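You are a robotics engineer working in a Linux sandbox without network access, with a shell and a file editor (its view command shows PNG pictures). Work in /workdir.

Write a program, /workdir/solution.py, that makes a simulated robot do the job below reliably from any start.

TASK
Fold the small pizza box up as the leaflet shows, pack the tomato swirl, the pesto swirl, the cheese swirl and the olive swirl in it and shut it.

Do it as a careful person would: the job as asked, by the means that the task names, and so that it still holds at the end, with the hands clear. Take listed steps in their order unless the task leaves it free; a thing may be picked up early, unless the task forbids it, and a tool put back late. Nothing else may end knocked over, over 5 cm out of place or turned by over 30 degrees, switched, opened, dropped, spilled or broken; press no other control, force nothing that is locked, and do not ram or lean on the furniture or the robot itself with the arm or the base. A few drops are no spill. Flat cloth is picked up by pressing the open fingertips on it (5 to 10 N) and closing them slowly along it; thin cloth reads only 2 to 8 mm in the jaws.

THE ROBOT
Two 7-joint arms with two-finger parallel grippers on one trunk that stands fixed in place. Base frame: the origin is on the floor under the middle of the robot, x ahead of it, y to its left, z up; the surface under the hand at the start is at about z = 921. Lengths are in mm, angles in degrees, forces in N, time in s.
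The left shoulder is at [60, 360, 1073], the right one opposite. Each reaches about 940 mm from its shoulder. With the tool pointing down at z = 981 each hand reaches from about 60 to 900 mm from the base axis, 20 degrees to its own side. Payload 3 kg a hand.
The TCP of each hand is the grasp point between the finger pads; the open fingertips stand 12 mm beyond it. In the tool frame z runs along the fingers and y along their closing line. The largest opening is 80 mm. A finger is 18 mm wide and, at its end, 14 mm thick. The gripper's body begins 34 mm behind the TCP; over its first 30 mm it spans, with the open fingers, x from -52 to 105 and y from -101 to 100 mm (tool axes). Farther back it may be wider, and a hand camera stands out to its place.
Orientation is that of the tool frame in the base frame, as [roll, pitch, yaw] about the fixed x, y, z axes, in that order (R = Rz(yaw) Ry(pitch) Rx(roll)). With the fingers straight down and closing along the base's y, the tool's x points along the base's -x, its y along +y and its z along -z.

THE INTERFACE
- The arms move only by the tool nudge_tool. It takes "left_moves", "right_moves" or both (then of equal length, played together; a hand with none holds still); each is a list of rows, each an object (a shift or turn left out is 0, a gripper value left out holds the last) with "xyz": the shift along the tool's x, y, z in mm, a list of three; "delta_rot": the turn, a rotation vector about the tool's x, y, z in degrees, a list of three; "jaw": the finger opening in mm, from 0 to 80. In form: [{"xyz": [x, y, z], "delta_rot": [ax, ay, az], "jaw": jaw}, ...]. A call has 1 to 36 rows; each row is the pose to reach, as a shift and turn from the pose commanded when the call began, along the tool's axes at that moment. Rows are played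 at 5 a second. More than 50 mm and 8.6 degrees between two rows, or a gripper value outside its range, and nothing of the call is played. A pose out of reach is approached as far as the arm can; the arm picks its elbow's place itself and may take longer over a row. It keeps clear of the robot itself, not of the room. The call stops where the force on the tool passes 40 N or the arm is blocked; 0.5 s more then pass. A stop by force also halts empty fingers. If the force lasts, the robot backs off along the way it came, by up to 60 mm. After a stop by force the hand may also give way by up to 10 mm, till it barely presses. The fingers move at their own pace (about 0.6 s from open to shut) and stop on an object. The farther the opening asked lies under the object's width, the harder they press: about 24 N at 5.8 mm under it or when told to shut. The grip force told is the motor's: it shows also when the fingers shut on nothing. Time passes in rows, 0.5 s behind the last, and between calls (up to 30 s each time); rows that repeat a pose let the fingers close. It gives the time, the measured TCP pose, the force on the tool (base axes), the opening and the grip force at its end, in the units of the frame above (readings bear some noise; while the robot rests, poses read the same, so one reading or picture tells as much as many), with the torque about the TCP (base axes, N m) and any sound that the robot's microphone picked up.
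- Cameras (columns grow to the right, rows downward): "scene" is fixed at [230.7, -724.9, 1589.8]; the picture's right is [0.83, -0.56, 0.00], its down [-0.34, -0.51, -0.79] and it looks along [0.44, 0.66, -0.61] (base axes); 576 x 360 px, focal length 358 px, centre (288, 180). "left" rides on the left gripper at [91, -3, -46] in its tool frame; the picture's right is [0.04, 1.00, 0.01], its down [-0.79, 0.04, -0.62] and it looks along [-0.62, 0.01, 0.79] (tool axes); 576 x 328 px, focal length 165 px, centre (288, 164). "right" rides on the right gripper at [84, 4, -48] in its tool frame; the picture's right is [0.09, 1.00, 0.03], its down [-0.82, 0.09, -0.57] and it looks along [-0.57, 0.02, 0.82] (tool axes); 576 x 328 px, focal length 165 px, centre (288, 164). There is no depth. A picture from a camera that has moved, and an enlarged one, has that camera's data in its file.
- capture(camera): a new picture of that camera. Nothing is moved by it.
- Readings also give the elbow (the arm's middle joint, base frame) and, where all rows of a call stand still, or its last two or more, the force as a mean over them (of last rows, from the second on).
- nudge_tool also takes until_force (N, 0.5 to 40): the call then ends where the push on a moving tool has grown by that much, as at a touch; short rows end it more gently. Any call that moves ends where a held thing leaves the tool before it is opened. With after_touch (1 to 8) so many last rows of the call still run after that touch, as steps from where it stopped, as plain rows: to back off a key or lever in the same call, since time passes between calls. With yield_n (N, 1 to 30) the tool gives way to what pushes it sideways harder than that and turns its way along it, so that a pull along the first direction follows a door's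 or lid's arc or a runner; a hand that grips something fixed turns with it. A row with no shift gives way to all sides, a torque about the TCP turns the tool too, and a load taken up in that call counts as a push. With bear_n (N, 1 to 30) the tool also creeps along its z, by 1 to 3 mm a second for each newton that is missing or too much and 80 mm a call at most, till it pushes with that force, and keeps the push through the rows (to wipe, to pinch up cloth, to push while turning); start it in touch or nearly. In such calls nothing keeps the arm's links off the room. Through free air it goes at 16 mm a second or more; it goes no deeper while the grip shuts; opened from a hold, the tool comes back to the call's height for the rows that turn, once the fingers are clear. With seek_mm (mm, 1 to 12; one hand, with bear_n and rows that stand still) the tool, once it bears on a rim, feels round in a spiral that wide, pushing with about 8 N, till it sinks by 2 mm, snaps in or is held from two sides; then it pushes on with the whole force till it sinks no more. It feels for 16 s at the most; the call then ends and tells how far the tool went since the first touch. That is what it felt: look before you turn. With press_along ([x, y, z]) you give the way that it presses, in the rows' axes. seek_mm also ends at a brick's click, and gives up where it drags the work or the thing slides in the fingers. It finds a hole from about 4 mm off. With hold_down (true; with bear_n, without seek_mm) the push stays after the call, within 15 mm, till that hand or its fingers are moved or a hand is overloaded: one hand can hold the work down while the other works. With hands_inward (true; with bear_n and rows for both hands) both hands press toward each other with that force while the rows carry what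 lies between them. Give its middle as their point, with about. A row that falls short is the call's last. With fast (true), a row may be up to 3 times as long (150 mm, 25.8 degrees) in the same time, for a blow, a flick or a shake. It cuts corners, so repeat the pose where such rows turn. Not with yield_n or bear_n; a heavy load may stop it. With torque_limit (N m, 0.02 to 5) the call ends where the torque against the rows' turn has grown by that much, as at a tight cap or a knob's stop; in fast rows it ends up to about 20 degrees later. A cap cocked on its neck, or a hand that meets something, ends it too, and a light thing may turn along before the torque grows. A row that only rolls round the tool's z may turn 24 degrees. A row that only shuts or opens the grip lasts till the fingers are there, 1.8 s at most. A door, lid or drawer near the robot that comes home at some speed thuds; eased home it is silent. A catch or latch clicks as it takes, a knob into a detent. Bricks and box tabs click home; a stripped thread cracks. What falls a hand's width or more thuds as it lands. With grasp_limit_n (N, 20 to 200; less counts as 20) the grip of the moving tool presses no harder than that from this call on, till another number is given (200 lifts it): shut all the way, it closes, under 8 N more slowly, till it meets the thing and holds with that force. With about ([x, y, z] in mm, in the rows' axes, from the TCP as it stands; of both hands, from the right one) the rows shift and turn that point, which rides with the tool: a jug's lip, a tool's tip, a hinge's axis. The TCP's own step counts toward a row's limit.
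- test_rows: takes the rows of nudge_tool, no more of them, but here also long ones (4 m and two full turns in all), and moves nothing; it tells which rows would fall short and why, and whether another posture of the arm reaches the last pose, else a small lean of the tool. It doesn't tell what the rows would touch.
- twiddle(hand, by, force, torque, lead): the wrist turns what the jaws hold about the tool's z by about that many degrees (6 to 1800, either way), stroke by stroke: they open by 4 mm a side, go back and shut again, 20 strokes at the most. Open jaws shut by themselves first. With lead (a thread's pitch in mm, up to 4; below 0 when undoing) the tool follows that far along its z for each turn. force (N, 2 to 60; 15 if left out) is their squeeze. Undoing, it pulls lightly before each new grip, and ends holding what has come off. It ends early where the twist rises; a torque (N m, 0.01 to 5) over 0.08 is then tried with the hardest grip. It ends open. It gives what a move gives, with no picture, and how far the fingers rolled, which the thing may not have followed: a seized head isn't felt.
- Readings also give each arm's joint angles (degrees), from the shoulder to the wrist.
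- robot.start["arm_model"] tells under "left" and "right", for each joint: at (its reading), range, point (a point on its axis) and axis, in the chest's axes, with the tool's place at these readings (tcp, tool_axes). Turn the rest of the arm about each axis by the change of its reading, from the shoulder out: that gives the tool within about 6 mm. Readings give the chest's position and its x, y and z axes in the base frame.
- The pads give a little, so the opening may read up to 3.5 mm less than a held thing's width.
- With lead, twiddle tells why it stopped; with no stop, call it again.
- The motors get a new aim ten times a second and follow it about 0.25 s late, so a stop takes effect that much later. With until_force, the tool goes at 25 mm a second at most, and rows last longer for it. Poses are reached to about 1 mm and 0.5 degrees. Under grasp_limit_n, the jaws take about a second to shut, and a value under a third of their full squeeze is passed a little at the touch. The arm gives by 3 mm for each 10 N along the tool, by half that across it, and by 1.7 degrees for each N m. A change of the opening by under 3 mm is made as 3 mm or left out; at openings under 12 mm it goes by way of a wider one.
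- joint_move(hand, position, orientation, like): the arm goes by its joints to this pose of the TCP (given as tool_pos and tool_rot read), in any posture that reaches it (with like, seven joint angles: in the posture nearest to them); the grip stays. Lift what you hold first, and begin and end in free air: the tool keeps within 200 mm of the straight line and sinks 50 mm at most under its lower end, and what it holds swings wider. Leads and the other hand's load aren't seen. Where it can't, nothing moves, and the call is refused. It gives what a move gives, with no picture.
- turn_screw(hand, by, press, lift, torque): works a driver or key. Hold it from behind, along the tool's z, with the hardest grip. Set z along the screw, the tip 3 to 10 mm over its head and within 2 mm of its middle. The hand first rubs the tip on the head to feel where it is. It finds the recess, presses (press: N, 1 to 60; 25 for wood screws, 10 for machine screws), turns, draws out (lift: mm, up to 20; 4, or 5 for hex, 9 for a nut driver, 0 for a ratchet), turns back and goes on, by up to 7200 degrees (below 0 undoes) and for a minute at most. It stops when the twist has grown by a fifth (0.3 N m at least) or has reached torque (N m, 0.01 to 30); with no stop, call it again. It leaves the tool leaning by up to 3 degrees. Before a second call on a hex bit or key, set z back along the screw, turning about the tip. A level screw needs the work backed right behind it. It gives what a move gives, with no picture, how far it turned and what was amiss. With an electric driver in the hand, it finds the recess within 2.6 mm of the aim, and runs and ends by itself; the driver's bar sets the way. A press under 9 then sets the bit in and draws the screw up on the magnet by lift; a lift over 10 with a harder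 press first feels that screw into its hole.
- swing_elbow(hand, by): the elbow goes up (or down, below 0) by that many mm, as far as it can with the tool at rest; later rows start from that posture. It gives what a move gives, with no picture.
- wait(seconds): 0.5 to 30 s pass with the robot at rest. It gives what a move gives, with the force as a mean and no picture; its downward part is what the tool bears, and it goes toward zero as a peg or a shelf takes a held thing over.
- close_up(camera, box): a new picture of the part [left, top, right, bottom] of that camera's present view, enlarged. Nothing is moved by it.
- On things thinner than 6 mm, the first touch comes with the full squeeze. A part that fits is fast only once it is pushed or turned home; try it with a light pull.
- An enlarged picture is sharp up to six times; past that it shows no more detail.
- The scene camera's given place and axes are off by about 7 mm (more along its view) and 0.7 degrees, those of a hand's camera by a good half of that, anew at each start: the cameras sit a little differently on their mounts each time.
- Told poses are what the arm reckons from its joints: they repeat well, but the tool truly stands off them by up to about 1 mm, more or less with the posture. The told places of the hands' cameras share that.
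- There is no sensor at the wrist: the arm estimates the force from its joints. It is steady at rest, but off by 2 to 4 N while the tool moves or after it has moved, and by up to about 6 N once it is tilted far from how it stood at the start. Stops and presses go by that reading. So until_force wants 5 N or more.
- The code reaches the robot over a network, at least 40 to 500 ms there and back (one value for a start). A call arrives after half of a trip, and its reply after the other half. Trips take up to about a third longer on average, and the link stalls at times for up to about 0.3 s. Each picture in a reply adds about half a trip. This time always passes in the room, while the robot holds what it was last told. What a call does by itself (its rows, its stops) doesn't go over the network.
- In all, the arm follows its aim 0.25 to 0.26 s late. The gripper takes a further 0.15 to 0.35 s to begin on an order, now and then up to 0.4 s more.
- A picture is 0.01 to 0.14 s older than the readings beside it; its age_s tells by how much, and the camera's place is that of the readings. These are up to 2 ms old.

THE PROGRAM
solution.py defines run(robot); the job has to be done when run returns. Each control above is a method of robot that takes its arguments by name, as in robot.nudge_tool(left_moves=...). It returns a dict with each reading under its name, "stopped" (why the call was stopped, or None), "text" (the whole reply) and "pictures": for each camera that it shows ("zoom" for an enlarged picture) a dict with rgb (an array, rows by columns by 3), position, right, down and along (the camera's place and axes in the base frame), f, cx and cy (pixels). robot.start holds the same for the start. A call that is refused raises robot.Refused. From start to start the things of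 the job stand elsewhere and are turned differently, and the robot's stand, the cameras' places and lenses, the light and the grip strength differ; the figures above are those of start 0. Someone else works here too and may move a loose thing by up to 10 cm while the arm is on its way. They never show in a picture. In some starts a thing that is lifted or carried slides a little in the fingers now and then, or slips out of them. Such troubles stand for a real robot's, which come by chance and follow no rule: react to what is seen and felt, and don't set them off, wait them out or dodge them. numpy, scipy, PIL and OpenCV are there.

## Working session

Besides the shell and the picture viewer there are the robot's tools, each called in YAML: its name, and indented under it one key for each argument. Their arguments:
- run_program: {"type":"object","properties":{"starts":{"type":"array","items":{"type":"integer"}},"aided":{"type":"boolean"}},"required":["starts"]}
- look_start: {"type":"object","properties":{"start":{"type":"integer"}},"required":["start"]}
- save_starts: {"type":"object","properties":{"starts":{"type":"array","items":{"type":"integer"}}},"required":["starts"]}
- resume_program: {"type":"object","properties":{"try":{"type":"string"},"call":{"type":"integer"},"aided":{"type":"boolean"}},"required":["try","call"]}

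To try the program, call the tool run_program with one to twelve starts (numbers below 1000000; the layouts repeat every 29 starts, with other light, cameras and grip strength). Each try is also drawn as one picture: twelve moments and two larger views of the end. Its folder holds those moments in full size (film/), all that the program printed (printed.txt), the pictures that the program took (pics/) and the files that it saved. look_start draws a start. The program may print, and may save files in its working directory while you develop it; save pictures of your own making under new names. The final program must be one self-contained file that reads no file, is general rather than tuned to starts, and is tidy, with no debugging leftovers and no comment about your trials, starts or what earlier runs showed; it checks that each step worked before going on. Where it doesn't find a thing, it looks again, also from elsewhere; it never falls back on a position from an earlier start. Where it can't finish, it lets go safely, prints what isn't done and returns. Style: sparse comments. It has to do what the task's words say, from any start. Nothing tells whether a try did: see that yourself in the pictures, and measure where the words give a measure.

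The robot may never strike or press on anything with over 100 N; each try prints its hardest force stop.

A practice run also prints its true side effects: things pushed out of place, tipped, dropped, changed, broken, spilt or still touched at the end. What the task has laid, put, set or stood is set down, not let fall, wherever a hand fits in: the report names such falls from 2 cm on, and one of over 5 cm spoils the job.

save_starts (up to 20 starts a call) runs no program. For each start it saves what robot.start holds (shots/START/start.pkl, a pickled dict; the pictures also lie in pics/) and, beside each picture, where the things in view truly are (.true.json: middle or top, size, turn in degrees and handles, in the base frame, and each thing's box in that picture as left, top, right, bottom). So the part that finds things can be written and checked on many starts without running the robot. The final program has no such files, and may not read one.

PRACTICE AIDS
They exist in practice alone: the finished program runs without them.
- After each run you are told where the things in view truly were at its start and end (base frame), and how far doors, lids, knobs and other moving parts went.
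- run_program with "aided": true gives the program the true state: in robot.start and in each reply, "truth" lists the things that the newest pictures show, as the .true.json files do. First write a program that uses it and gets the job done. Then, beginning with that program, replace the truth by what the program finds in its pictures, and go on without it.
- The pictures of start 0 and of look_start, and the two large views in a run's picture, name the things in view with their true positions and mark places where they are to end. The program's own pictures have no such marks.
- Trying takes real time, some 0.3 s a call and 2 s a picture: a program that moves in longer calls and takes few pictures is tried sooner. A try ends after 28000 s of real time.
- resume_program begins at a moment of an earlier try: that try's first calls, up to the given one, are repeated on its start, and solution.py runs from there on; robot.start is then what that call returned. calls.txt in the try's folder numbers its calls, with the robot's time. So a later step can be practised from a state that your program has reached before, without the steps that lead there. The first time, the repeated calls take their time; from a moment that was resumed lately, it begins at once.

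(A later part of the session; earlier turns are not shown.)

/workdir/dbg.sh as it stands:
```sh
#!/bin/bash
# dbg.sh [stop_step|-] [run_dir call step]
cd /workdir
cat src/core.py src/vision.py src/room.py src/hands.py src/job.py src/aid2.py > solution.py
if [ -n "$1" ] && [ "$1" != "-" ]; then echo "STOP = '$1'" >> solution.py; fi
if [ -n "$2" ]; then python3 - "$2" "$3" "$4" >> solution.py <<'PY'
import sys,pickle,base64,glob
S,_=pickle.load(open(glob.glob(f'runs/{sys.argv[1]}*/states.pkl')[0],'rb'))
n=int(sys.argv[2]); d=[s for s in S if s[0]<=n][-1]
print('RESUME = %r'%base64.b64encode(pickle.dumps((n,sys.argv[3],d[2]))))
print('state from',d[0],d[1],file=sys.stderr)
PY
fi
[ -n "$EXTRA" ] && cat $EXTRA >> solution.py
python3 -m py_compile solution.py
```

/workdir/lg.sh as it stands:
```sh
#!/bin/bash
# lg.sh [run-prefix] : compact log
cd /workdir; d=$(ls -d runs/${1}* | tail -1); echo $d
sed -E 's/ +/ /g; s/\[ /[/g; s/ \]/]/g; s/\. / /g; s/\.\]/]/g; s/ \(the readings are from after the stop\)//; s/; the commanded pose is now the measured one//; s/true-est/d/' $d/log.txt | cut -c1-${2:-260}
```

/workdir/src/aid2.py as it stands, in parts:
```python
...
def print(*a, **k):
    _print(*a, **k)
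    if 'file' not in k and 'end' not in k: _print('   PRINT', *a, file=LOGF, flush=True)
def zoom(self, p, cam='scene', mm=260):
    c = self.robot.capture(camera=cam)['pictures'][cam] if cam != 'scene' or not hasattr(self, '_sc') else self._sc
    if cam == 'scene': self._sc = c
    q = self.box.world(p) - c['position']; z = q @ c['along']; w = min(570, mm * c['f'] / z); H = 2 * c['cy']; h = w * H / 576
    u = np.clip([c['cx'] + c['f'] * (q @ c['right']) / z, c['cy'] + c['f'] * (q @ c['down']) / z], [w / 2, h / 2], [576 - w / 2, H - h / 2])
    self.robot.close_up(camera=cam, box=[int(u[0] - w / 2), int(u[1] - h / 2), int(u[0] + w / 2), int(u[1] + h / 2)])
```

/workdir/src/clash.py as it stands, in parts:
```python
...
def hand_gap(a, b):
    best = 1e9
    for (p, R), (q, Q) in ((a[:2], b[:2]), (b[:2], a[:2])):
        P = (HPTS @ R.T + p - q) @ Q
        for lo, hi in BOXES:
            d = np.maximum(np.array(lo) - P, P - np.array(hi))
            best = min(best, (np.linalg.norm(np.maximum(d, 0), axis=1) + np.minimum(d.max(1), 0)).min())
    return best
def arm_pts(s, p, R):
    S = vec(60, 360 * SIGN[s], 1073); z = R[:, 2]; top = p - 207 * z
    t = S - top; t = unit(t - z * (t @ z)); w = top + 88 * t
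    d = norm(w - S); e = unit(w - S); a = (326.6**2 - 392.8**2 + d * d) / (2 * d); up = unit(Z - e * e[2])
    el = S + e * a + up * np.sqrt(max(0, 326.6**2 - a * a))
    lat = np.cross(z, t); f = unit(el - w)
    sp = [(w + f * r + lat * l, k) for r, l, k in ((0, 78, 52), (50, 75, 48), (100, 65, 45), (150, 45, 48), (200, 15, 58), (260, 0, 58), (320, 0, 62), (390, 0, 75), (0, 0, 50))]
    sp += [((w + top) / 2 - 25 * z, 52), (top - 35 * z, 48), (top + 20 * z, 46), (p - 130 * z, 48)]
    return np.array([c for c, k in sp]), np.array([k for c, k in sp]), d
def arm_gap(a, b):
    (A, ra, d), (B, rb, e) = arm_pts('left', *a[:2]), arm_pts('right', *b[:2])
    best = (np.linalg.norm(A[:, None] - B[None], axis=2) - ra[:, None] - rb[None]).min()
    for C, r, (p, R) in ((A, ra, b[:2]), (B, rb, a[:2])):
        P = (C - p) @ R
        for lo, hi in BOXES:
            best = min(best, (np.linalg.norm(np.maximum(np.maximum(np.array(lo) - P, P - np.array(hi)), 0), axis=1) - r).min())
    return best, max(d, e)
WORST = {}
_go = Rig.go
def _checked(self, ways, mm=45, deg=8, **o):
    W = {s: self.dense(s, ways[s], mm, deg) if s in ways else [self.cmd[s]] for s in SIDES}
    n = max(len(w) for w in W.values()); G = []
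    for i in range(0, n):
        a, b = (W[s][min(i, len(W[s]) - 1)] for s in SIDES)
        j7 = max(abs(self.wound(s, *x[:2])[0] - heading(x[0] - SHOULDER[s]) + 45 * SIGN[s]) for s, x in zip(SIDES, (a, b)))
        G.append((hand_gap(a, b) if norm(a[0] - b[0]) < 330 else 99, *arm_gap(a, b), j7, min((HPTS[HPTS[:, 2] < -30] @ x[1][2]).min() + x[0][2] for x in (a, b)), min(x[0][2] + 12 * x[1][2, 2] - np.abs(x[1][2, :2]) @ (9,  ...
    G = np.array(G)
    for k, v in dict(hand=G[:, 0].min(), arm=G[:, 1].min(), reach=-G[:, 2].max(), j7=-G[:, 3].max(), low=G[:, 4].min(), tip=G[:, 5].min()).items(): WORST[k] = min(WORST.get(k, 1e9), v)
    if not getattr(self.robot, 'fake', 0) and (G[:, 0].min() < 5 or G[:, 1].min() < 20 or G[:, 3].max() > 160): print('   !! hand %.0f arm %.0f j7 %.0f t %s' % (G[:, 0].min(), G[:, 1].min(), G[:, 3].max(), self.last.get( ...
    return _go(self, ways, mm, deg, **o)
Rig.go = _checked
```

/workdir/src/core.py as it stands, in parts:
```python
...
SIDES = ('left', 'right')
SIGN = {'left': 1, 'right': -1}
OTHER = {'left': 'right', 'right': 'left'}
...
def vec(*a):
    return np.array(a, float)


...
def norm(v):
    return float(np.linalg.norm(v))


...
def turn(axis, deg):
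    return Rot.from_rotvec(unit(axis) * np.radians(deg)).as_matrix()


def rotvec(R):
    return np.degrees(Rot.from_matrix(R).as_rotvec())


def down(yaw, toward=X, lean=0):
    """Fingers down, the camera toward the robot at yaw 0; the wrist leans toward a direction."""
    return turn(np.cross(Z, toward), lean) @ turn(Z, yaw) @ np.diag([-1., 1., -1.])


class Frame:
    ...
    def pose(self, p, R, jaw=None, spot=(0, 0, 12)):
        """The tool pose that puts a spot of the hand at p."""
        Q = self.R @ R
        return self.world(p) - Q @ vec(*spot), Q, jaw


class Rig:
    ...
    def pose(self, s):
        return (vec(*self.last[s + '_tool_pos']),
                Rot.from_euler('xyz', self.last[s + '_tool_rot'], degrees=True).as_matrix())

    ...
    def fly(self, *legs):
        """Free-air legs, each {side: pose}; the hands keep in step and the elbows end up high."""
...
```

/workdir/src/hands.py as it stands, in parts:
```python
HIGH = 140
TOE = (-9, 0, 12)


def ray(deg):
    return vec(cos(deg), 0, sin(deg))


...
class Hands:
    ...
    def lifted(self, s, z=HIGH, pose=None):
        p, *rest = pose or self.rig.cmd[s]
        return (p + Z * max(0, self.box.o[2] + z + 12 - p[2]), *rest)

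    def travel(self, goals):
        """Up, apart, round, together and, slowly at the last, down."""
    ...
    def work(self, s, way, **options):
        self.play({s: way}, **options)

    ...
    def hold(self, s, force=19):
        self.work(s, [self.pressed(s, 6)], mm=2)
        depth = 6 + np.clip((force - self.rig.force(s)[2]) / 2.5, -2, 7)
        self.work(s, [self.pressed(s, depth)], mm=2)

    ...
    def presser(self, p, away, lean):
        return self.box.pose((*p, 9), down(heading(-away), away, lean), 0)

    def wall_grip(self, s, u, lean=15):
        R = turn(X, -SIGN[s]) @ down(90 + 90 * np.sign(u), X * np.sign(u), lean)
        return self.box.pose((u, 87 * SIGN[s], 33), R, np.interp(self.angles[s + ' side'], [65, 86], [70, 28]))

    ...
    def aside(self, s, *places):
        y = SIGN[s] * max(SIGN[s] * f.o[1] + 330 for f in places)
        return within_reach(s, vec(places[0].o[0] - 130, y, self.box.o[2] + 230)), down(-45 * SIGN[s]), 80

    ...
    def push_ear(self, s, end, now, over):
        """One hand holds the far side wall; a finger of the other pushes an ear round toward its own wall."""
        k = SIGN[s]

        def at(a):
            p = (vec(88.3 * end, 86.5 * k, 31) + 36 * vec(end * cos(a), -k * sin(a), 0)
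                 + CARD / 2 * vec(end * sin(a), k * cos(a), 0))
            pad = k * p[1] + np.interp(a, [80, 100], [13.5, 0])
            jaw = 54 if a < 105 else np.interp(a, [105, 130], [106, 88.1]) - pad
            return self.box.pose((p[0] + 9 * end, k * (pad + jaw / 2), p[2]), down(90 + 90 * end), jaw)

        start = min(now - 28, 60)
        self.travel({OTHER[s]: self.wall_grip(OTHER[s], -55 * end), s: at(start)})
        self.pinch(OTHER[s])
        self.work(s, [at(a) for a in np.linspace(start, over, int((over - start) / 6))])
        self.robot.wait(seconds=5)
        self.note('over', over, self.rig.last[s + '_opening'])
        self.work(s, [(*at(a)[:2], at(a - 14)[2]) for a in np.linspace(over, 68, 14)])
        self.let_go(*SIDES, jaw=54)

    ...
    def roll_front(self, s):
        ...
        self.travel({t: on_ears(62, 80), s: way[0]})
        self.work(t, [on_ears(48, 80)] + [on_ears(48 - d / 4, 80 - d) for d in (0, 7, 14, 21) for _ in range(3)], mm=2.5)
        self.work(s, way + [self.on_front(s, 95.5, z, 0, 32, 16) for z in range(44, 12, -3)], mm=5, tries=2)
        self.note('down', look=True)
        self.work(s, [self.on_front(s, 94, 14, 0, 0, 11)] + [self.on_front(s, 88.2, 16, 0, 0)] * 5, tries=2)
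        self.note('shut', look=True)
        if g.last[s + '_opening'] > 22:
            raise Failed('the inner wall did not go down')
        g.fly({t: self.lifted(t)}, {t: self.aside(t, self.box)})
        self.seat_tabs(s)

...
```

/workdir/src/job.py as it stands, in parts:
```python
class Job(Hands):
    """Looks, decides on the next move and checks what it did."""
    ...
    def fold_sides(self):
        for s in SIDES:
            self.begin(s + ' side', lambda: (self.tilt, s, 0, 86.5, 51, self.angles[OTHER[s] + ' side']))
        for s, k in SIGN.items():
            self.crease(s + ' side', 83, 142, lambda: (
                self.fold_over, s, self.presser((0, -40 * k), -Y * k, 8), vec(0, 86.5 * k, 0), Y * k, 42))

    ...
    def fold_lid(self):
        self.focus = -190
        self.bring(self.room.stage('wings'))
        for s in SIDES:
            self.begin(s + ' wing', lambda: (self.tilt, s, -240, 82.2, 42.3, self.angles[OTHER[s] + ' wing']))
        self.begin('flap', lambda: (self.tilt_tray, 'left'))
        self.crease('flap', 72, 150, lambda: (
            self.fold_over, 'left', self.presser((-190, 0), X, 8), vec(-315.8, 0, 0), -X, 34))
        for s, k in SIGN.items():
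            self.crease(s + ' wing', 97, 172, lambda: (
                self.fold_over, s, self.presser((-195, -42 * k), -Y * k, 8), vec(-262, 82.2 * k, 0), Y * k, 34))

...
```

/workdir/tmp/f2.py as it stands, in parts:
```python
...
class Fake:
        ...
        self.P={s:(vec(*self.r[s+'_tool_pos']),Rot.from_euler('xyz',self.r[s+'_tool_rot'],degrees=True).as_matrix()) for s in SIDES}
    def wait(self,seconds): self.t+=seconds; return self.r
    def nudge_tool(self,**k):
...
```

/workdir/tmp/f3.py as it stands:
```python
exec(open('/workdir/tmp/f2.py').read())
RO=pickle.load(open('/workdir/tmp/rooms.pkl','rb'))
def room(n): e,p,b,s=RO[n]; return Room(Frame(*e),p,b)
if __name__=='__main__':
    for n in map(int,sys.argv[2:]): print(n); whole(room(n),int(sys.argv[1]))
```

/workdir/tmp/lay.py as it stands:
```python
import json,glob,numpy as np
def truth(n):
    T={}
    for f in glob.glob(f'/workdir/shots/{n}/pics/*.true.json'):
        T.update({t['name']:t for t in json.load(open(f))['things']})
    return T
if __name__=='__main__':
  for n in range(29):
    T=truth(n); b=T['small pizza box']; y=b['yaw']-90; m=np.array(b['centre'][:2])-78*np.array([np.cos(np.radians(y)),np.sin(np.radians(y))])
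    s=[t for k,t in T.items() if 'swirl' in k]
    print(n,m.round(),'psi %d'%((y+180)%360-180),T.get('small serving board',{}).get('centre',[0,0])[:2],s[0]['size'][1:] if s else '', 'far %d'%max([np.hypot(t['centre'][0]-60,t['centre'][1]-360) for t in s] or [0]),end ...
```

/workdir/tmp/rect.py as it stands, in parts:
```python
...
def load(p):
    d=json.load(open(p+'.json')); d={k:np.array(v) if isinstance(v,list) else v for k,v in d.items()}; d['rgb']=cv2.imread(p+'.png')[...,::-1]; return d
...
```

```bash
cd /workdir && ls runs/069_start1/pics runs/070_start1/pics | head -40; cat > tmp/x5.py <<'E'

def run(robot):
    self = Job(robot); g = self.rig
    def rows(s, poses):
        p, R = g.cmd[s]
        return [dict(xyz=(R.T @ (q - p)).tolist(), delta_rot=rotvec(R.T @ Q).tolist()) for q, Q, *_ in poses]
    def show(r): print([l for l in r['text'].split('\n') if not l.startswith(('left_', 'right_', 'chest', 'time'))])
    t, u, hinge, length, raised = 'left', -240, 82.2, 42.3, 0
    s, k = OTHER[t], -SIGN[t]
    edge = vec(2 * hinge, 0, 0) + length * ray(raised)
    def at(bite, z, a=0):
        r, _, z = turn(Y, -a) @ (edge + (-bite, 0, z - min(7, edge[2])))
        return self.box.pose((u, k * (r - hinge), z), down(0, Y * k, np.interp(z, [1, 15], [4.2, 12])), 50, (0, 25 * k, 12))
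    self.travel({s: at(-13, 9), t: self.presser((u, -k * (hinge + 10.5)), -Y * k, 14)})
    show(robot.test_rows(right_moves=rows(s, [at(4.5, 0, a) for a in range(4, 41, 4)])))
    self.hold(t, 21)
    show(robot.test_rows(right_moves=rows(s, [at(4.5, 0, a) for a in range(4, 41, 4)])))
    self.work(s, [at(-9, 9), at(-7, 4), at(-5, -.7), at(4.5, -.7), at(4.5, -.7), at(4.5, -.7, 4)], mm=3)
    show(robot.test_rows(right_moves=rows(s, [at(4.5, 0, a) for a in range(4, 41, 4)])))
    self.work(s, [at(4.5, -.7, a) for a in (6, 9, 12, 16, 20)])
    show(robot.test_rows(right_moves=rows(s, [at(4.5, 0, a) for a in range(20, 41, 4)])))
    zoom(self, (-240, 0, 150), mm=700)
E
EXTRA=tmp/x5.py ./dbg.sh fold_lid 068_start1 255 fold_lid
```

```text
runs/069_start1/pics:
302_right.json
302_right.png
309_scene.json
309_scene.png
310_zoom.json
310_zoom.png

runs/070_start1/pics:
303_right.json
303_right.png
311_scene.json
311_scene.png
314_left.json
314_left.png
315_right.json
315_right.png
322_scene.json
322_scene.png
325_left.json
325_left.png
326_right.json
326_right.png
333_scene.json
333_scene.png
336_left.json
336_left.png
337_right.json
337_right.png
344_scene.json
344_scene.png
347_left.json
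347_left.png
348_right.json
348_right.pngstate from 255 tilt
```

resume_program:
  try: "068_start1"
  call: 255
  aided: true

```text
start 1: the program ran to its end; ended at 607 s after 13 calls; force stops 0; side effects: bake box right dust is still touched; bake box left dust is still touched; picture: runs/071_start1/film.png
truly, at the start (base frame, mm): small pizza box middle [556.0, -290.0, 927.0], turned -44.0 degrees; tomato swirl middle [664.0, 213.0, 951.0], turned -161.0 degrees; small pizza box inside top [557.0, -289.0, 929.0], turned -44.0 degrees; pesto swirl middle [732.0, 266.0, 951.0], turned 15.0 degrees; cheese swirl middle [648.0, 313.0, 951.0], turned 91.0 degrees; olive swirl middle [705.0, 378.0, 951.0], turned 15.0 degrees; small serving board middle [693.0, 294.0, 932.0], turned -153.0 degrees; small pizza box back wall middle [638.0, -206.0, 927.0], turned to -0.0 degrees (shut 90.0, open 0.0); small pizza box right side middle [636.0, -369.0, 927.0], turned to 0.0 degrees (shut 90.0, open 0.0); small pizza box right back ear middle [717.0, -285.0, 927.0], turned to 0.0 degrees (shut 90.0, open 0.0); small pizza box left side middle [475.0, -212.0, 927.0], turned to 0.0 degrees (shut 90.0, open 0.0); small pizza box left back ear middle [557.0, -129.0, 927.0], turned to 0.0 degrees (shut 90.0, open 0.0); small pizza box front wall middle [474.0, -374.0, 927.0], turned to -0.0 degrees (shut 90.0, open 0.0); small pizza box right front ear middle [554.0, -453.0, 927.0], turned to -0.0 degrees (shut 90.0, open 0.0); small pizza box lid middle [716.0, -126.0, 927.0], turned to 0.0 degrees (shut 90.0, open 0.0); pop-up socket tower middle [637.0, -544.0, 990.0], slid to 160.0 (shut 0.0, open -6.0)
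truly, at the end (base frame, mm): small pizza box middle [566.0, -117.0, 953.0], turned 45.0 degrees; tomato swirl middle [664.0, 213.0, 951.0], turned -161.0 degrees; small pizza box inside top [565.0, -115.0, 955.0], turned 45.0 degrees; pesto swirl middle [732.0, 266.0, 951.0], turned 15.0 degrees; cheese swirl middle [648.0, 313.0, 951.0], turned 91.0 degrees; olive swirl middle [705.0, 378.0, 951.0], turned 15.0 degrees; small pizza box right lid wing middle [469.0, 116.0, 928.0], turned to 16.1 degrees (shut 90.0, open 0.0); small pizza box left lid wing middle [332.0, -22.0, 986.0], turned to 5.6 degrees (shut 90.0, open 0.0); small pizza box lid middle [402.0, 44.0, 953.0], turned to 0.0 degrees (shut 90.0, open 0.0); small pizza box lid flap middle [326.0, 119.0, 953.0], turned to 0.1 degrees (shut 90.0, open 0.0); small pizza box back wall middle [482.0, -34.0, 953.0], turned to -0.1 degrees (shut 90.0, open 0.0); small pizza box right back ear middle [550.0, -13.0, 960.0], turned to 97.7 degrees (shut 90.0, open 0.0); small pizza box left back ear middle [472.0, -90.0, 995.0], turned to 95.2 degrees (shut 90.0, open 0.0); small pizza box right side middle [629.0, -52.0, 952.0], turned to 90.4 degrees (shut 90.0, open 0.0); small pizza box left side middle [514.0, -170.0, 1004.0], turned to 90.7 degrees (shut 90.0, open 0.0); small serving board middle [693.0, 294.0, 932.0], turned -153.0 degrees
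truly, parts that move: small pizza box back wall turns from 90 (shut) to 0 (open) degrees: -0 at the start, -0.1 to -0 on the way, -0.1 at the end; small pizza box right side turns from 90 (shut) to 0 (open) degrees: 0 at the start, 0 to 90.4 on the way, 90.4 at the end; small pizza box right back ear turns from 90 (shut) to 0 (open) degrees: 0 at the start, 0 to 97.7 on the way, 97.7 at the end; small pizza box left side turns from 90 (shut) to 0 (open) degrees: 0 at the start, 0 to 90.7 on the way, 90.7 at the end; small pizza box left back ear turns from 90 (shut) to 0 (open) degrees: 0 at the start, 0 to 95.2 on the way, 95.2 at the end; small pizza box front wall turns from 90 (shut) to 0 (open) degrees: -0 at the start, -0 to -0 on the way, -0 at the end; small pizza box right front ear turns from 90 (shut) to 0 (open) degrees: -0 at the start, -0 to -0 on the way, -0 at the end; small pizza box lid turns from 90 (shut) to 0 (open) degrees: 0 at the start, 0 to 0 on the way, 0 at the end
['right hand would fall short: row 6, 7, 8, 9, 10 (row 6: the arm would meet the other arm; short by 4.0 mm and 0.0 degrees; no clear posture reaches the last pose from here)']
['right hand would fall short: row 6, 7, 8, 9, 10 (row 6: the arm would meet the other arm; short by 12.0 mm and 0.0 degrees; no clear posture reaches the last pose from here)']
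['right hand would fall short: row 6, 7, 8, 9, 10 (row 6: the arm would meet the other arm; short by 11.0 mm and 0.0 degrees; no clear posture reaches the last pose from here)']
['right hand would fall short: row 2, 3, 4, 5, 6 (row 2: the arm would meet the other arm; short by 11.0 mm and 0.0 degrees; no clear posture reaches the last pose from here)']
```

```bash
cd /workdir && ls runs/071_start1/pics; cp runs/071_start1/pics/*zoom.png tmp/v.png; python3 -c "
from PIL import Image
print(Image.open('tmp/v.png').size)"
```

```text
303_right.json
303_right.png
315_scene.json
315_scene.png
316_zoom.json
316_zoom.png
(576, 360)
```

View /workdir/tmp/v.png

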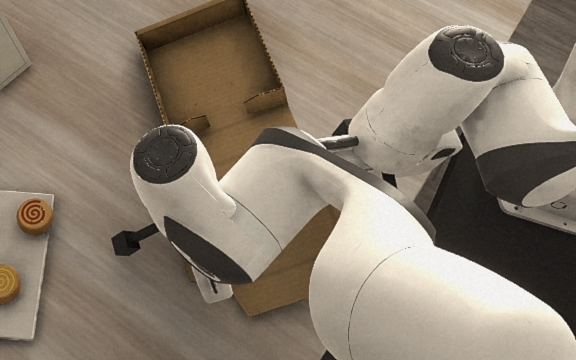

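```bash
cd /workdir && sed -i 's/lat = np.cross(z, t)/lat = np.cross(t, z)/' src/clash.py && cat > tmp/c1.py <<'E'
exec(open('/workdir/tmp/f2.py').read())
E=lambda *a:Rot.from_euler('xyz',a,degrees=True).as_matrix()
a=(vec(459.2, 117.6, 943.5),E(179.7, 13.7, 45.3)); b=(vec(328.1, -14.1, 1013.7),E(168.6, 0.0, 135.4))
print(arm_gap(a,b),hand_gap(a,b))
(A, ra, d), (B, rb, e) = arm_pts('left', *a[:2]), arm_pts('right', *b[:2])
print(A,B); print((np.linalg.norm(A[:, None] - B[None], axis=2) - ra[:, None] - rb[None]))
st=pickle.load(open('/workdir/shots/26/start.pkl','rb')); print(st['arm_model'])
E
python3 tmp/c1.py; python3 tmp/f3.py 0 1 26
```

```text
(np.float64(21.526413100572654), 399.59796895589017) 64.21193552891464
[[ 381.  128. 1168.]
 [ 346.  147. 1198.]
 [ 314.  172. 1226.]
 [ 288.  206. 1252.]
 [ 265.  249. 1275.]
 [ 229.  282. 1309.]
 [ 185.  302. 1345.]
 [ 135.  325. 1388.]
 [ 416.  195. 1150.]
 [ 458.  178. 1172.]
 [ 499.  159. 1179.]
 [ 490.  150. 1125.]
 [ 480.  140. 1070.]] [[ 309. -159. 1201.]
 [ 281. -192. 1227.]
 [ 247. -220. 1252.]
 [ 205. -243. 1276.]
 [ 155. -259. 1301.]
 [ 112. -291. 1331.]
 [  81. -332. 1362.]
 [  45. -380. 1397.]
 [ 247. -112. 1199.]
 [ 270.  -81. 1232.]
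 [ 295.  -48. 1251.]
 [ 302.  -40. 1197.]
 [ 310.  -32. 1141.]]
[[194. 240. 285. 324. 357. 413. 468. 524. 174. 141. 113.  90.  77.]
 [209. 250. 291. 326. 354. 408. 461. 516. 179. 143. 113.  98.  95.]
 [236. 273. 309. 339. 363. 413. 465. 518. 198. 160. 130. 124. 129.]
 [270. 303. 335. 361. 380. 427. 477. 528. 227. 188. 158. 159. 168.]
 [307. 338. 367. 389. 404. 448. 495. 545. 261. 223. 193. 198. 209.]
 [351. 378. 403. 420. 429. 469. 514. 560. 301. 263. 235. 245. 259.]
 [385. 407. 427. 439. 443. 477. 519. 561. 331. 294. 268. 283. 301.]
 [421. 438. 453. 460. 458. 486. 523. 561. 364. 328. 305. 324. 345.]
 [272. 319. 365. 404. 436. 493. 547. 603. 254. 221. 192. 169. 153.]
 [267. 315. 361. 402. 437. 495. 549. 604. 258. 222. 191. 172. 160.]
 [272. 320. 368. 411. 449. 507. 560. 615. 272. 236. 204. 187. 175.]
 [268. 319. 369. 414. 452. 512. 567. 623. 268. 238. 211. 185. 162.]
 [269. 322. 373. 419. 458. 518. 574. 630. 269. 246. 225. 190. 157.]]
{'left': {'at': [0.6, -10.42, 3.24, 116.38, 0.53, 74.04, 3.48], 'range': [[-164.0, 164.0], [-99.0, 99.0], [-164.0, 164.0], [6.0, 174.0], [-164.0, 164.0], [-33.0, 179.0], [-209.0, 119.0]], 'point': [[60.0, 360.0, 0.0], [60.0, 360.0, 0.0], [2.9, 360.6, 310.8], [83.8, 355.1, 325.7], [474.9, 329.5, 299.3], [474.9, 329.5, 299.3], [562.7, 324.0, 192.3]], 'axis': [[0.0, 0.0, -1.0], [0.0105, 0.9999, 0.0], [0.1808, -0.0019, -0.9835], [0.066, 0.9978, 0.0102], [-0.9595, 0.0607, 0.2752], [0.0635, 0.998, 0.0013], [0.0002, -0.0013, 1.0]], 'slides': [False, False, False, False, False, False, False], 'tcp': [562.7, 324.2, 92.3], 'tool_axes': [[-1.0, 0.0028, 0.0002], [0.0028, 1.0, 0.0013], [-0.0002, 0.0013, -1.0]]}, 'right': {'at': [8.8, -16.3, 9.95, 118.81, 2.85, 77.31, 17.72], 'range': [[-164.0, 164.0], [-99.0, 99.0], [-164.0, 164.0], [6.0, 174.0], [-164.0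, 164.0], [-33.0, 179.0], [-209.0, 119.0]], 'point': [[60.0, -360.0, 0.0], [60.0, -360.0, 0.0], [-27.7, -373.6, 303.3], [47.2, -347.5, 326.1], [420.0, -224.0, 321.9], [420.0, -224.0, 321.9], [503.8, -197.3, 214.9]], 'axis': [[0.0, 0.0, 1.0], [-0.153, 0.9882, 0.0], [-0.2774, -0.0429, 0.9598], [-0.3146, 0.948, -0.0485], [0.9291, 0.2971, -0.2202], [-0.3046, 0.9525, -0.0001], [-0.0004, -0.0002, -1.0]], 'slides': [False, False, False, False, False, False, False], 'tcp': [503.8, -197.3, 114.9], 'tool_axes': [[-1.0, -0.0002, 0.0004], [-0.0002, 1.0, -0.0002], [-0.0004, -0.0002, -1.0]]}}
1
    tilt left side arm 14 
    push_ear left front ear arm 2 
    push_ear right back ear arm 7 
    tilt left wing arm -20 
    fold_over right wing arm -7 
26
    tilt left side arm 14 
    push_ear left front ear arm 2 
    push_ear right back ear arm 7 
    tilt left wing arm -29 
    fold_over right wing arm -12 
```

```bash
cd /workdir && sed -i 's/lat = np.cross(t, z)/lat = np.cross(t, z) * SIGN[s]/' src/clash.py && python3 tmp/c1.py | head -1; python3 tmp/f3.py 1 1; python3 tmp/f3.py 0 26 0 20 18 12
```

```text
(np.float64(21.526413100572654), 399.59796895589017) 64.21193552891464
1
    tilt left side hand 68 arm 14 reach 528 j7 116 near 363 t 33
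    tilt right side hand 63 arm 64 reach 531 j7 53 near 378 t 33
    fold_over left side hand 30 arm 48 reach 534 j7 52 near 424 t 24
    fold_over right side hand 30 arm 37 reach 526 j7 45 near 364 t 24
    push_ear left front ear hand 67 arm 2 reach 649 j7 149 near 347 t 31
    push_ear right front ear hand 67 arm 66 reach 525 j7 85 near 358 t 30
    push_ear left back ear hand 64 arm 66 reach 525 j7 77 near 378 t 31
    push_ear right back ear hand 64 arm 7 reach 639 j7 146 near 290 t 32
    lift_front front hand 52 arm 66 reach 546 j7 53 near 371 t 31
    roll_front front hand 35 arm -0 reach 552 j7 56 near 291 t 58
    carry  hand 76 arm 46 reach 540 j7 67 near 286 t 19
    tilt left wing hand 51 arm -20 reach 497 j7 143 near 329 t 33
    tilt right wing hand 49 arm 46 reach 497 j7 71 near 339 t 34
    tilt_tray flap hand 76 arm 46 reach 497 j7 72 near 325 t 35
    fold_over flap hand 44 arm 40 reach 497 j7 75 near 290 t 30
    fold_over left wing hand 23 arm 46 reach 497 j7 66 near 435 t 25
    fold_over right wing hand 23 arm -7 reach 497 j7 57 near 383 t 25
    carry  hand 76 arm 40 reach 574 j7 71 near 304 t 18
    swing_lid back hand 11 arm 40 reach 691 j7 78 near 350 t 70
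26
    tilt left side arm 14 
    push_ear left front ear arm 2 
    push_ear right back ear arm 7 
    roll_front front arm -0 
    tilt left wing arm -29 
    fold_over right wing arm -12 
0
    tilt left side arm 7 
    push_ear left front ear arm -4 
    push_ear right back ear arm -2 
    roll_front front arm 3 
    tilt left wing arm -32 
    fold_over right wing arm -15 
    carry  arm 30 
    swing_lid back arm 30 
20
    tilt left side arm 25 
    push_ear left front ear arm 11 
    push_ear right back ear arm 15 near 244 
    roll_front front arm -7 
    tilt left wing arm -4 
    fold_over flap arm 27 
    fold_over right wing arm 1 
    swing_lid back reach 729 
18
    tilt left side arm 17 
    push_ear left front ear arm 5 
    push_ear right back ear arm 10 
    roll_front front arm -1 
    tilt left wing arm -20 
    fold_over right wing arm -7 
12
    tilt left side arm 3 
    fold_over right side arm 27 
    push_ear left front ear arm -6 
    push_ear right back ear arm -6 
    roll_front front arm 6 
    tilt left wing arm -20 
    fold_over right wing arm -7 
    carry  arm 28 
    swing_lid back arm 28 
```

```bash
cd /workdir && python3 - <<'E'
p='src/clash.py'; s=open(p).read()
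s=s.replace("""    G = np.array(G)
""","""    G = np.array(G)
    if DETAIL and G[:, 1].min() < DETAIL:
        i = G[:, 1].argmin(); a, b = (W[s][min(i, len(W[s]) - 1)] for s in SIDES)
        (A, ra, d), (B, rb, e) = arm_pts('left', *a[:2]), arm_pts('right', *b[:2]); D = np.linalg.norm(A[:, None] - B[None], axis=2) - ra[:, None] - rb[None]
        import inspect
        print('      ', [f.function for f in inspect.stack()[1:5]], list(ways), i, n, 'gap %.0f spheres %.0f' % (G[i, 1], D.min()), [int(x) for x in np.unravel_index(D.argmin(), D.shape)], a[0], b[0])
""").replace("WORST = {}","WORST = {}; DETAIL = int(__import__('os').environ.get('DETAIL', 0))")
open(p,'w').write(s)
p='src/hands.py'; s=open(p).read()
s=s.replace("return self.box.pose((u, k * (r - hinge), z), down(0, Y * k","return self.box.pose((u - STAGGER * k, k * (r - hinge), z), down(0, Y * k")
s=s.replace("t: self.presser((u, -k * (hinge + 10.5)), -Y * k, 14)})","t: self.presser((u + STAGGER * k, -k * (hinge + 10.5)), -Y * k, 14)})")
s=s.replace("TOE = (-9, 0, 12)\n","TOE = (-9, 0, 12)\nSTAGGER = 35  # Hands that face each other stand this far to either side, clear of the forearms.\n")
open(p,'w').write(s)
p='src/job.py'; s=open(p).read()
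s=s.replace("(self.tilt, s, -240,","(self.tilt, s, -244,")
s=s.replace("self.presser((-195, -42 * k), -Y * k, 8), vec(-262, 82.2 * k, 0), Y * k, 34))","self.presser((STAGGER * k - 244, -42 * k), -Y * k, 8),\n                vec(-STAGGER * k - 244, 82.2 * k, 0), Y * k, 34))")
s=s.replace("self.presser((0, -40 * k), -Y * k, 8), vec(0, 86.5 * k, 0), Y * k, 42))","self.presser((15 * k, -40 * k), -Y * k, 8), vec(-15 * k, 86.5 * k, 0), Y * k, 42))")
open(p,'w').write(s)
p='tmp/f2.py'; s=open(p).read()
s=s.replace("    def wait(self","    def swing_elbow(self,**k): return self.r\n    def wait(self")
open(p,'w').write(s)
E
DETAIL=36 python3 tmp/f3.py 0 1
```

```text
1
       ['play', 'work', 'push_ear', 'fake_attempt'] ['left'] 25 27 gap 2 spheres 13 [2, 10] [573. -34. 964.] [372. -86. 966.]
       ['play', 'work', 'push_ear', 'fake_attempt'] ['left'] 1 14 gap 2 spheres 13 [2, 10] [573. -34. 964.] [372. -86. 966.]
       ['let_go', 'push_ear', 'fake_attempt', 'crease'] ['left', 'right'] 0 3 gap 29 spheres 37 [2, 10] [616. -40. 964.] [372. -86. 966.]
       ['fly', 'let_go', 'push_ear', 'fake_attempt'] ['left', 'right'] 2 3 gap 26 spheres 36 [2, 10] [ 616.  -40. 1073.] [ 372.  -86. 1073.]
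       ['fly', 'travel', 'fake_attempt', 'crease'] ['left', 'right'] 0 21 gap 26 spheres 36 [2, 10] [ 616.  -40. 1073.] [ 372.  -86. 1073.]
       ['play', 'work', 'push_ear', 'fake_attempt'] ['right'] 25 31 gap 7 spheres 7 [2, 10] [568. -14. 966.] [366. -65. 964.]
       ['play', 'work', 'push_ear', 'fake_attempt'] ['right'] 4 14 gap 8 spheres 8 [2, 10] [568. -14. 966.] [367. -66. 964.]
       ['let_go', 'push_ear', 'fake_attempt', 'crease'] ['left', 'right'] 0 3 gap 36 spheres 36 [2, 10] [568. -14. 966.] [324. -60. 964.]
       ['fly', 'let_go', 'push_ear', 'fake_attempt'] ['left', 'right'] 2 3 gap 33 spheres 34 [2, 10] [ 568.  -14. 1073.] [ 324.  -60. 1073.]
       ['fly', 'travel', 'fake_attempt', 'crease'] ['left', 'right'] 0 21 gap 33 spheres 34 [2, 10] [ 568.  -14. 1073.] [ 324.  -60. 1073.]
       ['play', 'work', 'roll_front', 'fake_attempt'] ['right'] 53 54 gap 32 spheres 44 [12, 0] [398.   2. 975.] [ 526. -108.  947.]
       ['play', 'work', 'roll_front', 'fake_attempt'] ['right'] 0 6 gap 35 spheres 46 [12, 0] [398.   2. 975.] [ 529. -110.  947.]
       ['fly', 'roll_front', 'fake_attempt', 'fold_front'] ['left'] 2 10 gap -0 spheres 41 [12, 0] [ 398.    2. 1073.] [ 533. -113.  949.]
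    push_ear left front ear arm 2 
    push_ear right back ear arm 7 
    roll_front front arm -0 
```

```bash
cd /workdir && python3 - <<'E'
p='src/hands.py'; s=open(p).read()
s=s.replace("self.wall_grip(OTHER[s], -55 * end)","self.wall_grip(OTHER[s], -50 * end, 0)")
s=s.replace("g.fly({t: self.lifted(t)}, {t: self.aside(t, self.box)})","g.fly({t: self.lifted(t, 75)}, {t: self.aside(t, self.box)})")
open(p,'w').write(s)
E
DETAIL=36 python3 tmp/f3.py 1 1; python3 tmp/f3.py 0 0 12 20; ./dbg.sh fold_lid 068_start1 255 fold_lid
```

```text
1
       ['play', 'work', 'push_ear', 'fake_attempt'] ['left'] 25 27 gap -10 spheres -2 [0, 11] [573. -34. 964.] [378. -91. 966.]
       ['play', 'work', 'push_ear', 'fake_attempt'] ['left'] 2 14 gap -10 spheres -1 [0, 11] [575. -36. 964.] [378. -91. 966.]
       ['let_go', 'push_ear', 'fake_attempt', 'crease'] ['left', 'right'] 0 3 gap 14 spheres 19 [1, 10] [616. -40. 964.] [378. -91. 966.]
       ['fly', 'let_go', 'push_ear', 'fake_attempt'] ['left', 'right'] 0 3 gap 14 spheres 19 [1, 10] [ 616.  -40. 1000.] [ 378.  -91. 1002.]
       ['fly', 'travel', 'fake_attempt', 'crease'] ['left', 'right'] 0 21 gap 14 spheres 20 [1, 10] [ 616.  -40. 1073.] [ 378.  -91. 1073.]
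       ['play', 'work', 'push_ear', 'fake_attempt'] ['right'] 25 31 gap -12 spheres -6 [1, 10] [562.  -9. 966.] [366. -65. 964.]
       ['play', 'work', 'push_ear', 'fake_attempt'] ['right'] 4 14 gap -11 spheres -5 [1, 10] [562.  -9. 966.] [367. -66. 964.]
       ['let_go', 'push_ear', 'fake_attempt', 'crease'] ['left', 'right'] 0 3 gap 15 spheres 18 [1, 10] [562.  -9. 966.] [324. -60. 964.]
       ['fly', 'let_go', 'push_ear', 'fake_attempt'] ['left', 'right'] 2 3 gap 15 spheres 20 [1, 10] [ 562.   -9. 1073.] [ 324.  -60. 1073.]
       ['fly', 'travel', 'fake_attempt', 'crease'] ['left', 'right'] 0 21 gap 15 spheres 20 [1, 10] [ 562.   -9. 1073.] [ 324.  -60. 1073.]
       ['play', 'work', 'roll_front', 'fake_attempt'] ['right'] 53 54 gap 32 spheres 44 [12, 0] [398.   2. 975.] [ 526. -108.  947.]
       ['play', 'work', 'roll_front', 'fake_attempt'] ['right'] 0 6 gap 35 spheres 46 [12, 0] [398.   2. 975.] [ 529. -110.  947.]
       ['fly', 'roll_front', 'fake_attempt', 'fold_front'] ['left'] 0 9 gap 24 spheres 39 [12, 0] [ 398.    2. 1008.] [ 533. -113.  949.]
    tilt left side hand 70 arm 66 reach 525 j7 112 near 369 t 33
    tilt right side hand 63 arm 66 reach 525 j7 53 near 378 t 33
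    fold_over left side hand 30 arm 48 reach 525 j7 52 near 424 t 24
    fold_over right side hand 30 arm 48 reach 525 j7 45 near 370 t 24
    push_ear left front ear hand 46 arm -10 reach 649 j7 148 near 352 t 31
    push_ear right front ear hand 46 arm 59 reach 525 j7 85 near 357 t 30
    push_ear left back ear hand 41 arm 61 reach 525 j7 77 near 378 t 31
    push_ear right back ear hand 41 arm -12 reach 573 j7 146 near 290 t 32
    lift_front front hand 52 arm 66 reach 546 j7 53 near 371 t 31
    roll_front front hand 35 arm 24 reach 552 j7 56 near 291 t 58
    carry  hand 76 arm 46 reach 540 j7 67 near 286 t 19
    tilt left wing hand 55 arm 39 reach 497 j7 139 near 346 t 33
    tilt right wing hand 49 arm 46 reach 497 j7 72 near 356 t 34
    tilt_tray flap hand 76 arm 46 reach 497 j7 72 near 325 t 35
    fold_over flap hand 44 arm 40 reach 497 j7 75 near 290 t 30
    fold_over left wing hand 26 arm 46 reach 497 j7 66 near 421 t 25
    fold_over right wing hand 26 arm 46 reach 497 j7 56 near 376 t 25
    carry  hand 76 arm 40 reach 574 j7 71 near 304 t 18
    swing_lid back hand 11 arm 40 reach 691 j7 78 near 350 t 70
0
    push_ear left front ear arm -15 
    push_ear right back ear arm -16 
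    roll_front front arm 27 
    carry  arm 30 
    swing_lid back arm 30 
12
    push_ear left front ear arm -17 
    push_ear right back ear arm -18 
    roll_front front arm 29 
    carry  arm 28 
    swing_lid back arm 28 
20
    push_ear left front ear arm -3 
    push_ear right back ear arm -4 near 244 
    roll_front front arm 19 
    fold_over flap arm 27 
    swing_lid back reach 729 state from 255 tilt
```

resume_program:
  try: "068_start1"
  call: 255
  aided: true

```text
start 1: the program ran to its end; ended at 785 s after 92 calls; force stops 0; side effects: none; picture: runs/072_start1/film.png
truly, at the start (base frame, mm): small pizza box middle [556.0, -290.0, 927.0], turned -44.0 degrees; tomato swirl middle [664.0, 213.0, 951.0], turned -161.0 degrees; small pizza box inside top [557.0, -289.0, 929.0], turned -44.0 degrees; pesto swirl middle [732.0, 266.0, 951.0], turned 15.0 degrees; cheese swirl middle [648.0, 313.0, 951.0], turned 91.0 degrees; olive swirl middle [705.0, 378.0, 951.0], turned 15.0 degrees; small serving board middle [693.0, 294.0, 932.0], turned -153.0 degrees; small pizza box back wall middle [638.0, -206.0, 927.0], turned to -0.0 degrees (shut 90.0, open 0.0); small pizza box right side middle [636.0, -369.0, 927.0], turned to 0.0 degrees (shut 90.0, open 0.0); small pizza box right back ear middle [717.0, -285.0, 927.0], turned to 0.0 degrees (shut 90.0, open 0.0); small pizza box left side middle [475.0, -212.0, 927.0], turned to 0.0 degrees (shut 90.0, open 0.0); small pizza box left back ear middle [557.0, -129.0, 927.0], turned to 0.0 degrees (shut 90.0, open 0.0); small pizza box front wall middle [474.0, -374.0, 927.0], turned to -0.0 degrees (shut 90.0, open 0.0); small pizza box right front ear middle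 [554.0, -453.0, 927.0], turned to -0.0 degrees (shut 90.0, open 0.0); small pizza box lid middle [716.0, -126.0, 927.0], turned to 0.0 degrees (shut 90.0, open 0.0); pop-up socket tower middle [637.0, -544.0, 990.0], slid to 160.0 (shut 0.0, open -6.0)
truly, at the end (base frame, mm): small pizza box middle [569.0, -106.0, 927.0], turned 49.0 degrees; tomato swirl middle [664.0, 213.0, 951.0], turned -161.0 degrees; small pizza box inside top [568.0, -105.0, 929.0], turned 49.0 degrees; pesto swirl middle [732.0, 266.0, 951.0], turned 15.0 degrees; cheese swirl middle [648.0, 313.0, 951.0], turned 91.0 degrees; olive swirl middle [705.0, 378.0, 951.0], turned 15.0 degrees; small pizza box right lid wing middle [458.0, 122.0, 934.0], turned to 19.4 degrees (shut 90.0, open 0.0); small pizza box left lid wing middle [326.0, -32.0, 930.0], turned to 7.8 degrees (shut 90.0, open 0.0); small pizza box right back ear middle [543.0, -7.0, 953.0], turned to 97.6 degrees (shut 90.0, open 0.0); small pizza box left back ear middle [466.0, -94.0, 952.0], turned to 95.2 degrees (shut 90.0, open 0.0); small pizza box lid middle [395.0, 43.0, 927.0], turned to 0.0 degrees (shut 90.0, open 0.0); small pizza box back wall middle [480.0, -30.0, 927.0], turned to -0.0 degrees (shut 90.0, open 0.0); small pizza box right side middle [625.0, -41.0, 953.0], turned to 90.4 degrees (shut 90.0, open 0.0); small pizza box left side middle [513.0, -172.0, 953.0], turned to 90.6 degrees (shut 90.0, open 0.0); small pizza box lid flap middle [313.0, 113.0, 927.0], turned to 0.1 degrees (shut 90.0, open 0.0); small pizza box wall top middle [636.0, -164.0, 978.0], turned to 91.1 degrees (shut 90.0, open 0.0)
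truly, parts that move: small pizza box back wall turns from 90 (shut) to 0 (open) degrees: -0 at the start, -0.9 to -0 on the way, -0 at the end; small pizza box right side turns from 90 (shut) to 0 (open) degrees: 0 at the start, 0 to 90.4 on the way, 90.4 at the end; small pizza box right back ear turns from 90 (shut) to 0 (open) degrees: 0 at the start, 0 to 97.7 on the way, 97.6 at the end; small pizza box left side turns from 90 (shut) to 0 (open) degrees: 0 at the start, 0 to 90.7 on the way, 90.6 at the end; small pizza box left back ear turns from 90 (shut) to 0 (open) degrees: 0 at the start, 0 to 95.2 on the way, 95.2 at the end; small pizza box front wall turns from 90 (shut) to 0 (open) degrees: -0 at the start, -0 to -0 on the way, -0 at the end; small pizza box right front ear turns from 90 (shut) to 0 (open) degrees: -0 at the start, -0 to -0 on the way, -0 at the end; small pizza box lid turns from 90 (shut) to 0 (open) degrees: 0 at the start, -0.7 to 0.7 on the way, 0 at the end
fold_lid 255 590; Stopped: the right wing will not come off the table. Not done: the wings and flap, packing the swirls, shutting the lid.
```

```bash
cd /workdir && ./lg.sh
```

```text
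runs/072_start1
255 590 ==== fold_lid
255 590 >> tilt left -244 82 42 0 left wing
257 elbow right [-22 -60 66 150 61 69 50] [39 -24 10 155 6 40 89] [7.1, -384.0, 1394.3]
257 ! None right hand out of reach, approached as far as the arm can: row 1
261 605 bite | l [-279 94 4.9] F [-6 1 22] j0.0 | r [-207.8 -98 16.8] F [4 -6 1] j50.6
264 612 top | l [-278.9 94.1 4.9] F [-5 -0 23] j0.0 | d [1.9 3.8 -0.2] 0.7 ls 90 lbe 98 rs 91 rbe 95
271 623 SEEN 1.00 [563.1 -119.3 926.2] -44.0 d [0.4 0.6 -0.2] 0.2 top 78/91 *lw 0/2
271 623 >> tilt left -244 82 42 0 left wing
276 637 bite | l [-277.6 95 4.9] F [-4 1 19] j0.0 | r [-208.1 -97.7 17.6] F [7 -6 0] j50.4
279 644 top | l [-277.4 95.3 5.2] F [-3 0 20] j0.0 | d [1.1 23.3 -0.2] 0.4 tilt 39 ls 90 lbe 98 lw 39 rs 91 rbe 95 rw 4
286 654 SEEN 0.98 [565.8 -117.5 926.2] -43.4 d [0.4 0.8 -0.2] 0.2 top 78/91 *lw 12/14
286 654 >> tilt right -244 82 42 12 right wing
291 669 bite | l [-279.2 94.2 20.3] F [0 4 -2] j50.2 | r [-209.4 -92.3 4.6] F [4 -4 23] j0.0
294 676 top | r [-209.2 -92.5 5.7] F [5 -5 25] j0.0 | d [0.2 -14.5 -0.2] 0.3 tilt 36 inner 88 ls 90 lbe 98 lw 26 rs 91 rbe 95 rw 32
301 687 SEEN 0.98 [565.9 -114.4 926.2] -42.8 d [0.5 0.5 -0.2] 0.1 top 78/91 *rw 5/7
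301 687 >> tilt right -244 82 42 17 right wing
306 701 bite | l [-279 92.7 24.4] F [-0 4 1] j50.2 | r [-208.2 -92.2 4.8] F [2 -4 20] j0.0
309 708 top | r [-208.2 -92.3 5.7] F [2 -6 23] j0.0 | d [0.7 -16.2 -0.2] 0.2 tilt 37 inner 88 ls 90 lbe 98 lw 25 rs 91 rbe 95 rw 34
316 719 SEEN 0.97 [566.5 -111.5 926.2] -42.1 d [0.2 0.5 -0.2] 0.1 top 78/91 *rw 5/8
316 719 >> tilt right -244 82 42 17 right wing
321 733 bite | l [-278.8 93.1 23.9] F [-1 3 -0] j50.0 | r [-209.1 -92.7 4.8] F [5 -7 20] j0.0
324 740 top | r [-208.8 -93.1 5.9] F [4 -7 23] j0.0 | d [0.6 -16.4 -0.2] 0.1 tilt 37 inner 88 ls 90 lbe 98 lw 24 rs 91 rbe 95 rw 34
331 751 SEEN 0.98 [567.2 -108.7 926.2] -41.5 d [0.8 0.3 -0.2] 0.4 top 78/91 *rw 6/8
331 751 >> tilt right -244 82 42 19 right wing
336 765 bite | l [-278.9 93 25] F [-3 4 2] j50.4 | r [-209.4 -92.8 4.5] F [3 -8 21] j0.0
339 772 top | r [-209.4 -92.9 5.7] F [3 -8 23] j0.0 | d [0.9 -16.4 -0.2] 0.3 tilt 38 inner 88 ls 90 lbe 98 lw 24 rs 91 rbe 95 rw 34
346 783 SEEN 0.98 [568.2 -106.4 926.2] -40.7 d [0.4 0.8 -0.2] 0.5 top 78/91 *rw 5/8
346 783 FAILED the right wing will not come off the table
 PRINT Stopped: the right wing will not come off the table Not done: the wings and flap, packing the swirls, shutting the lid.
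```

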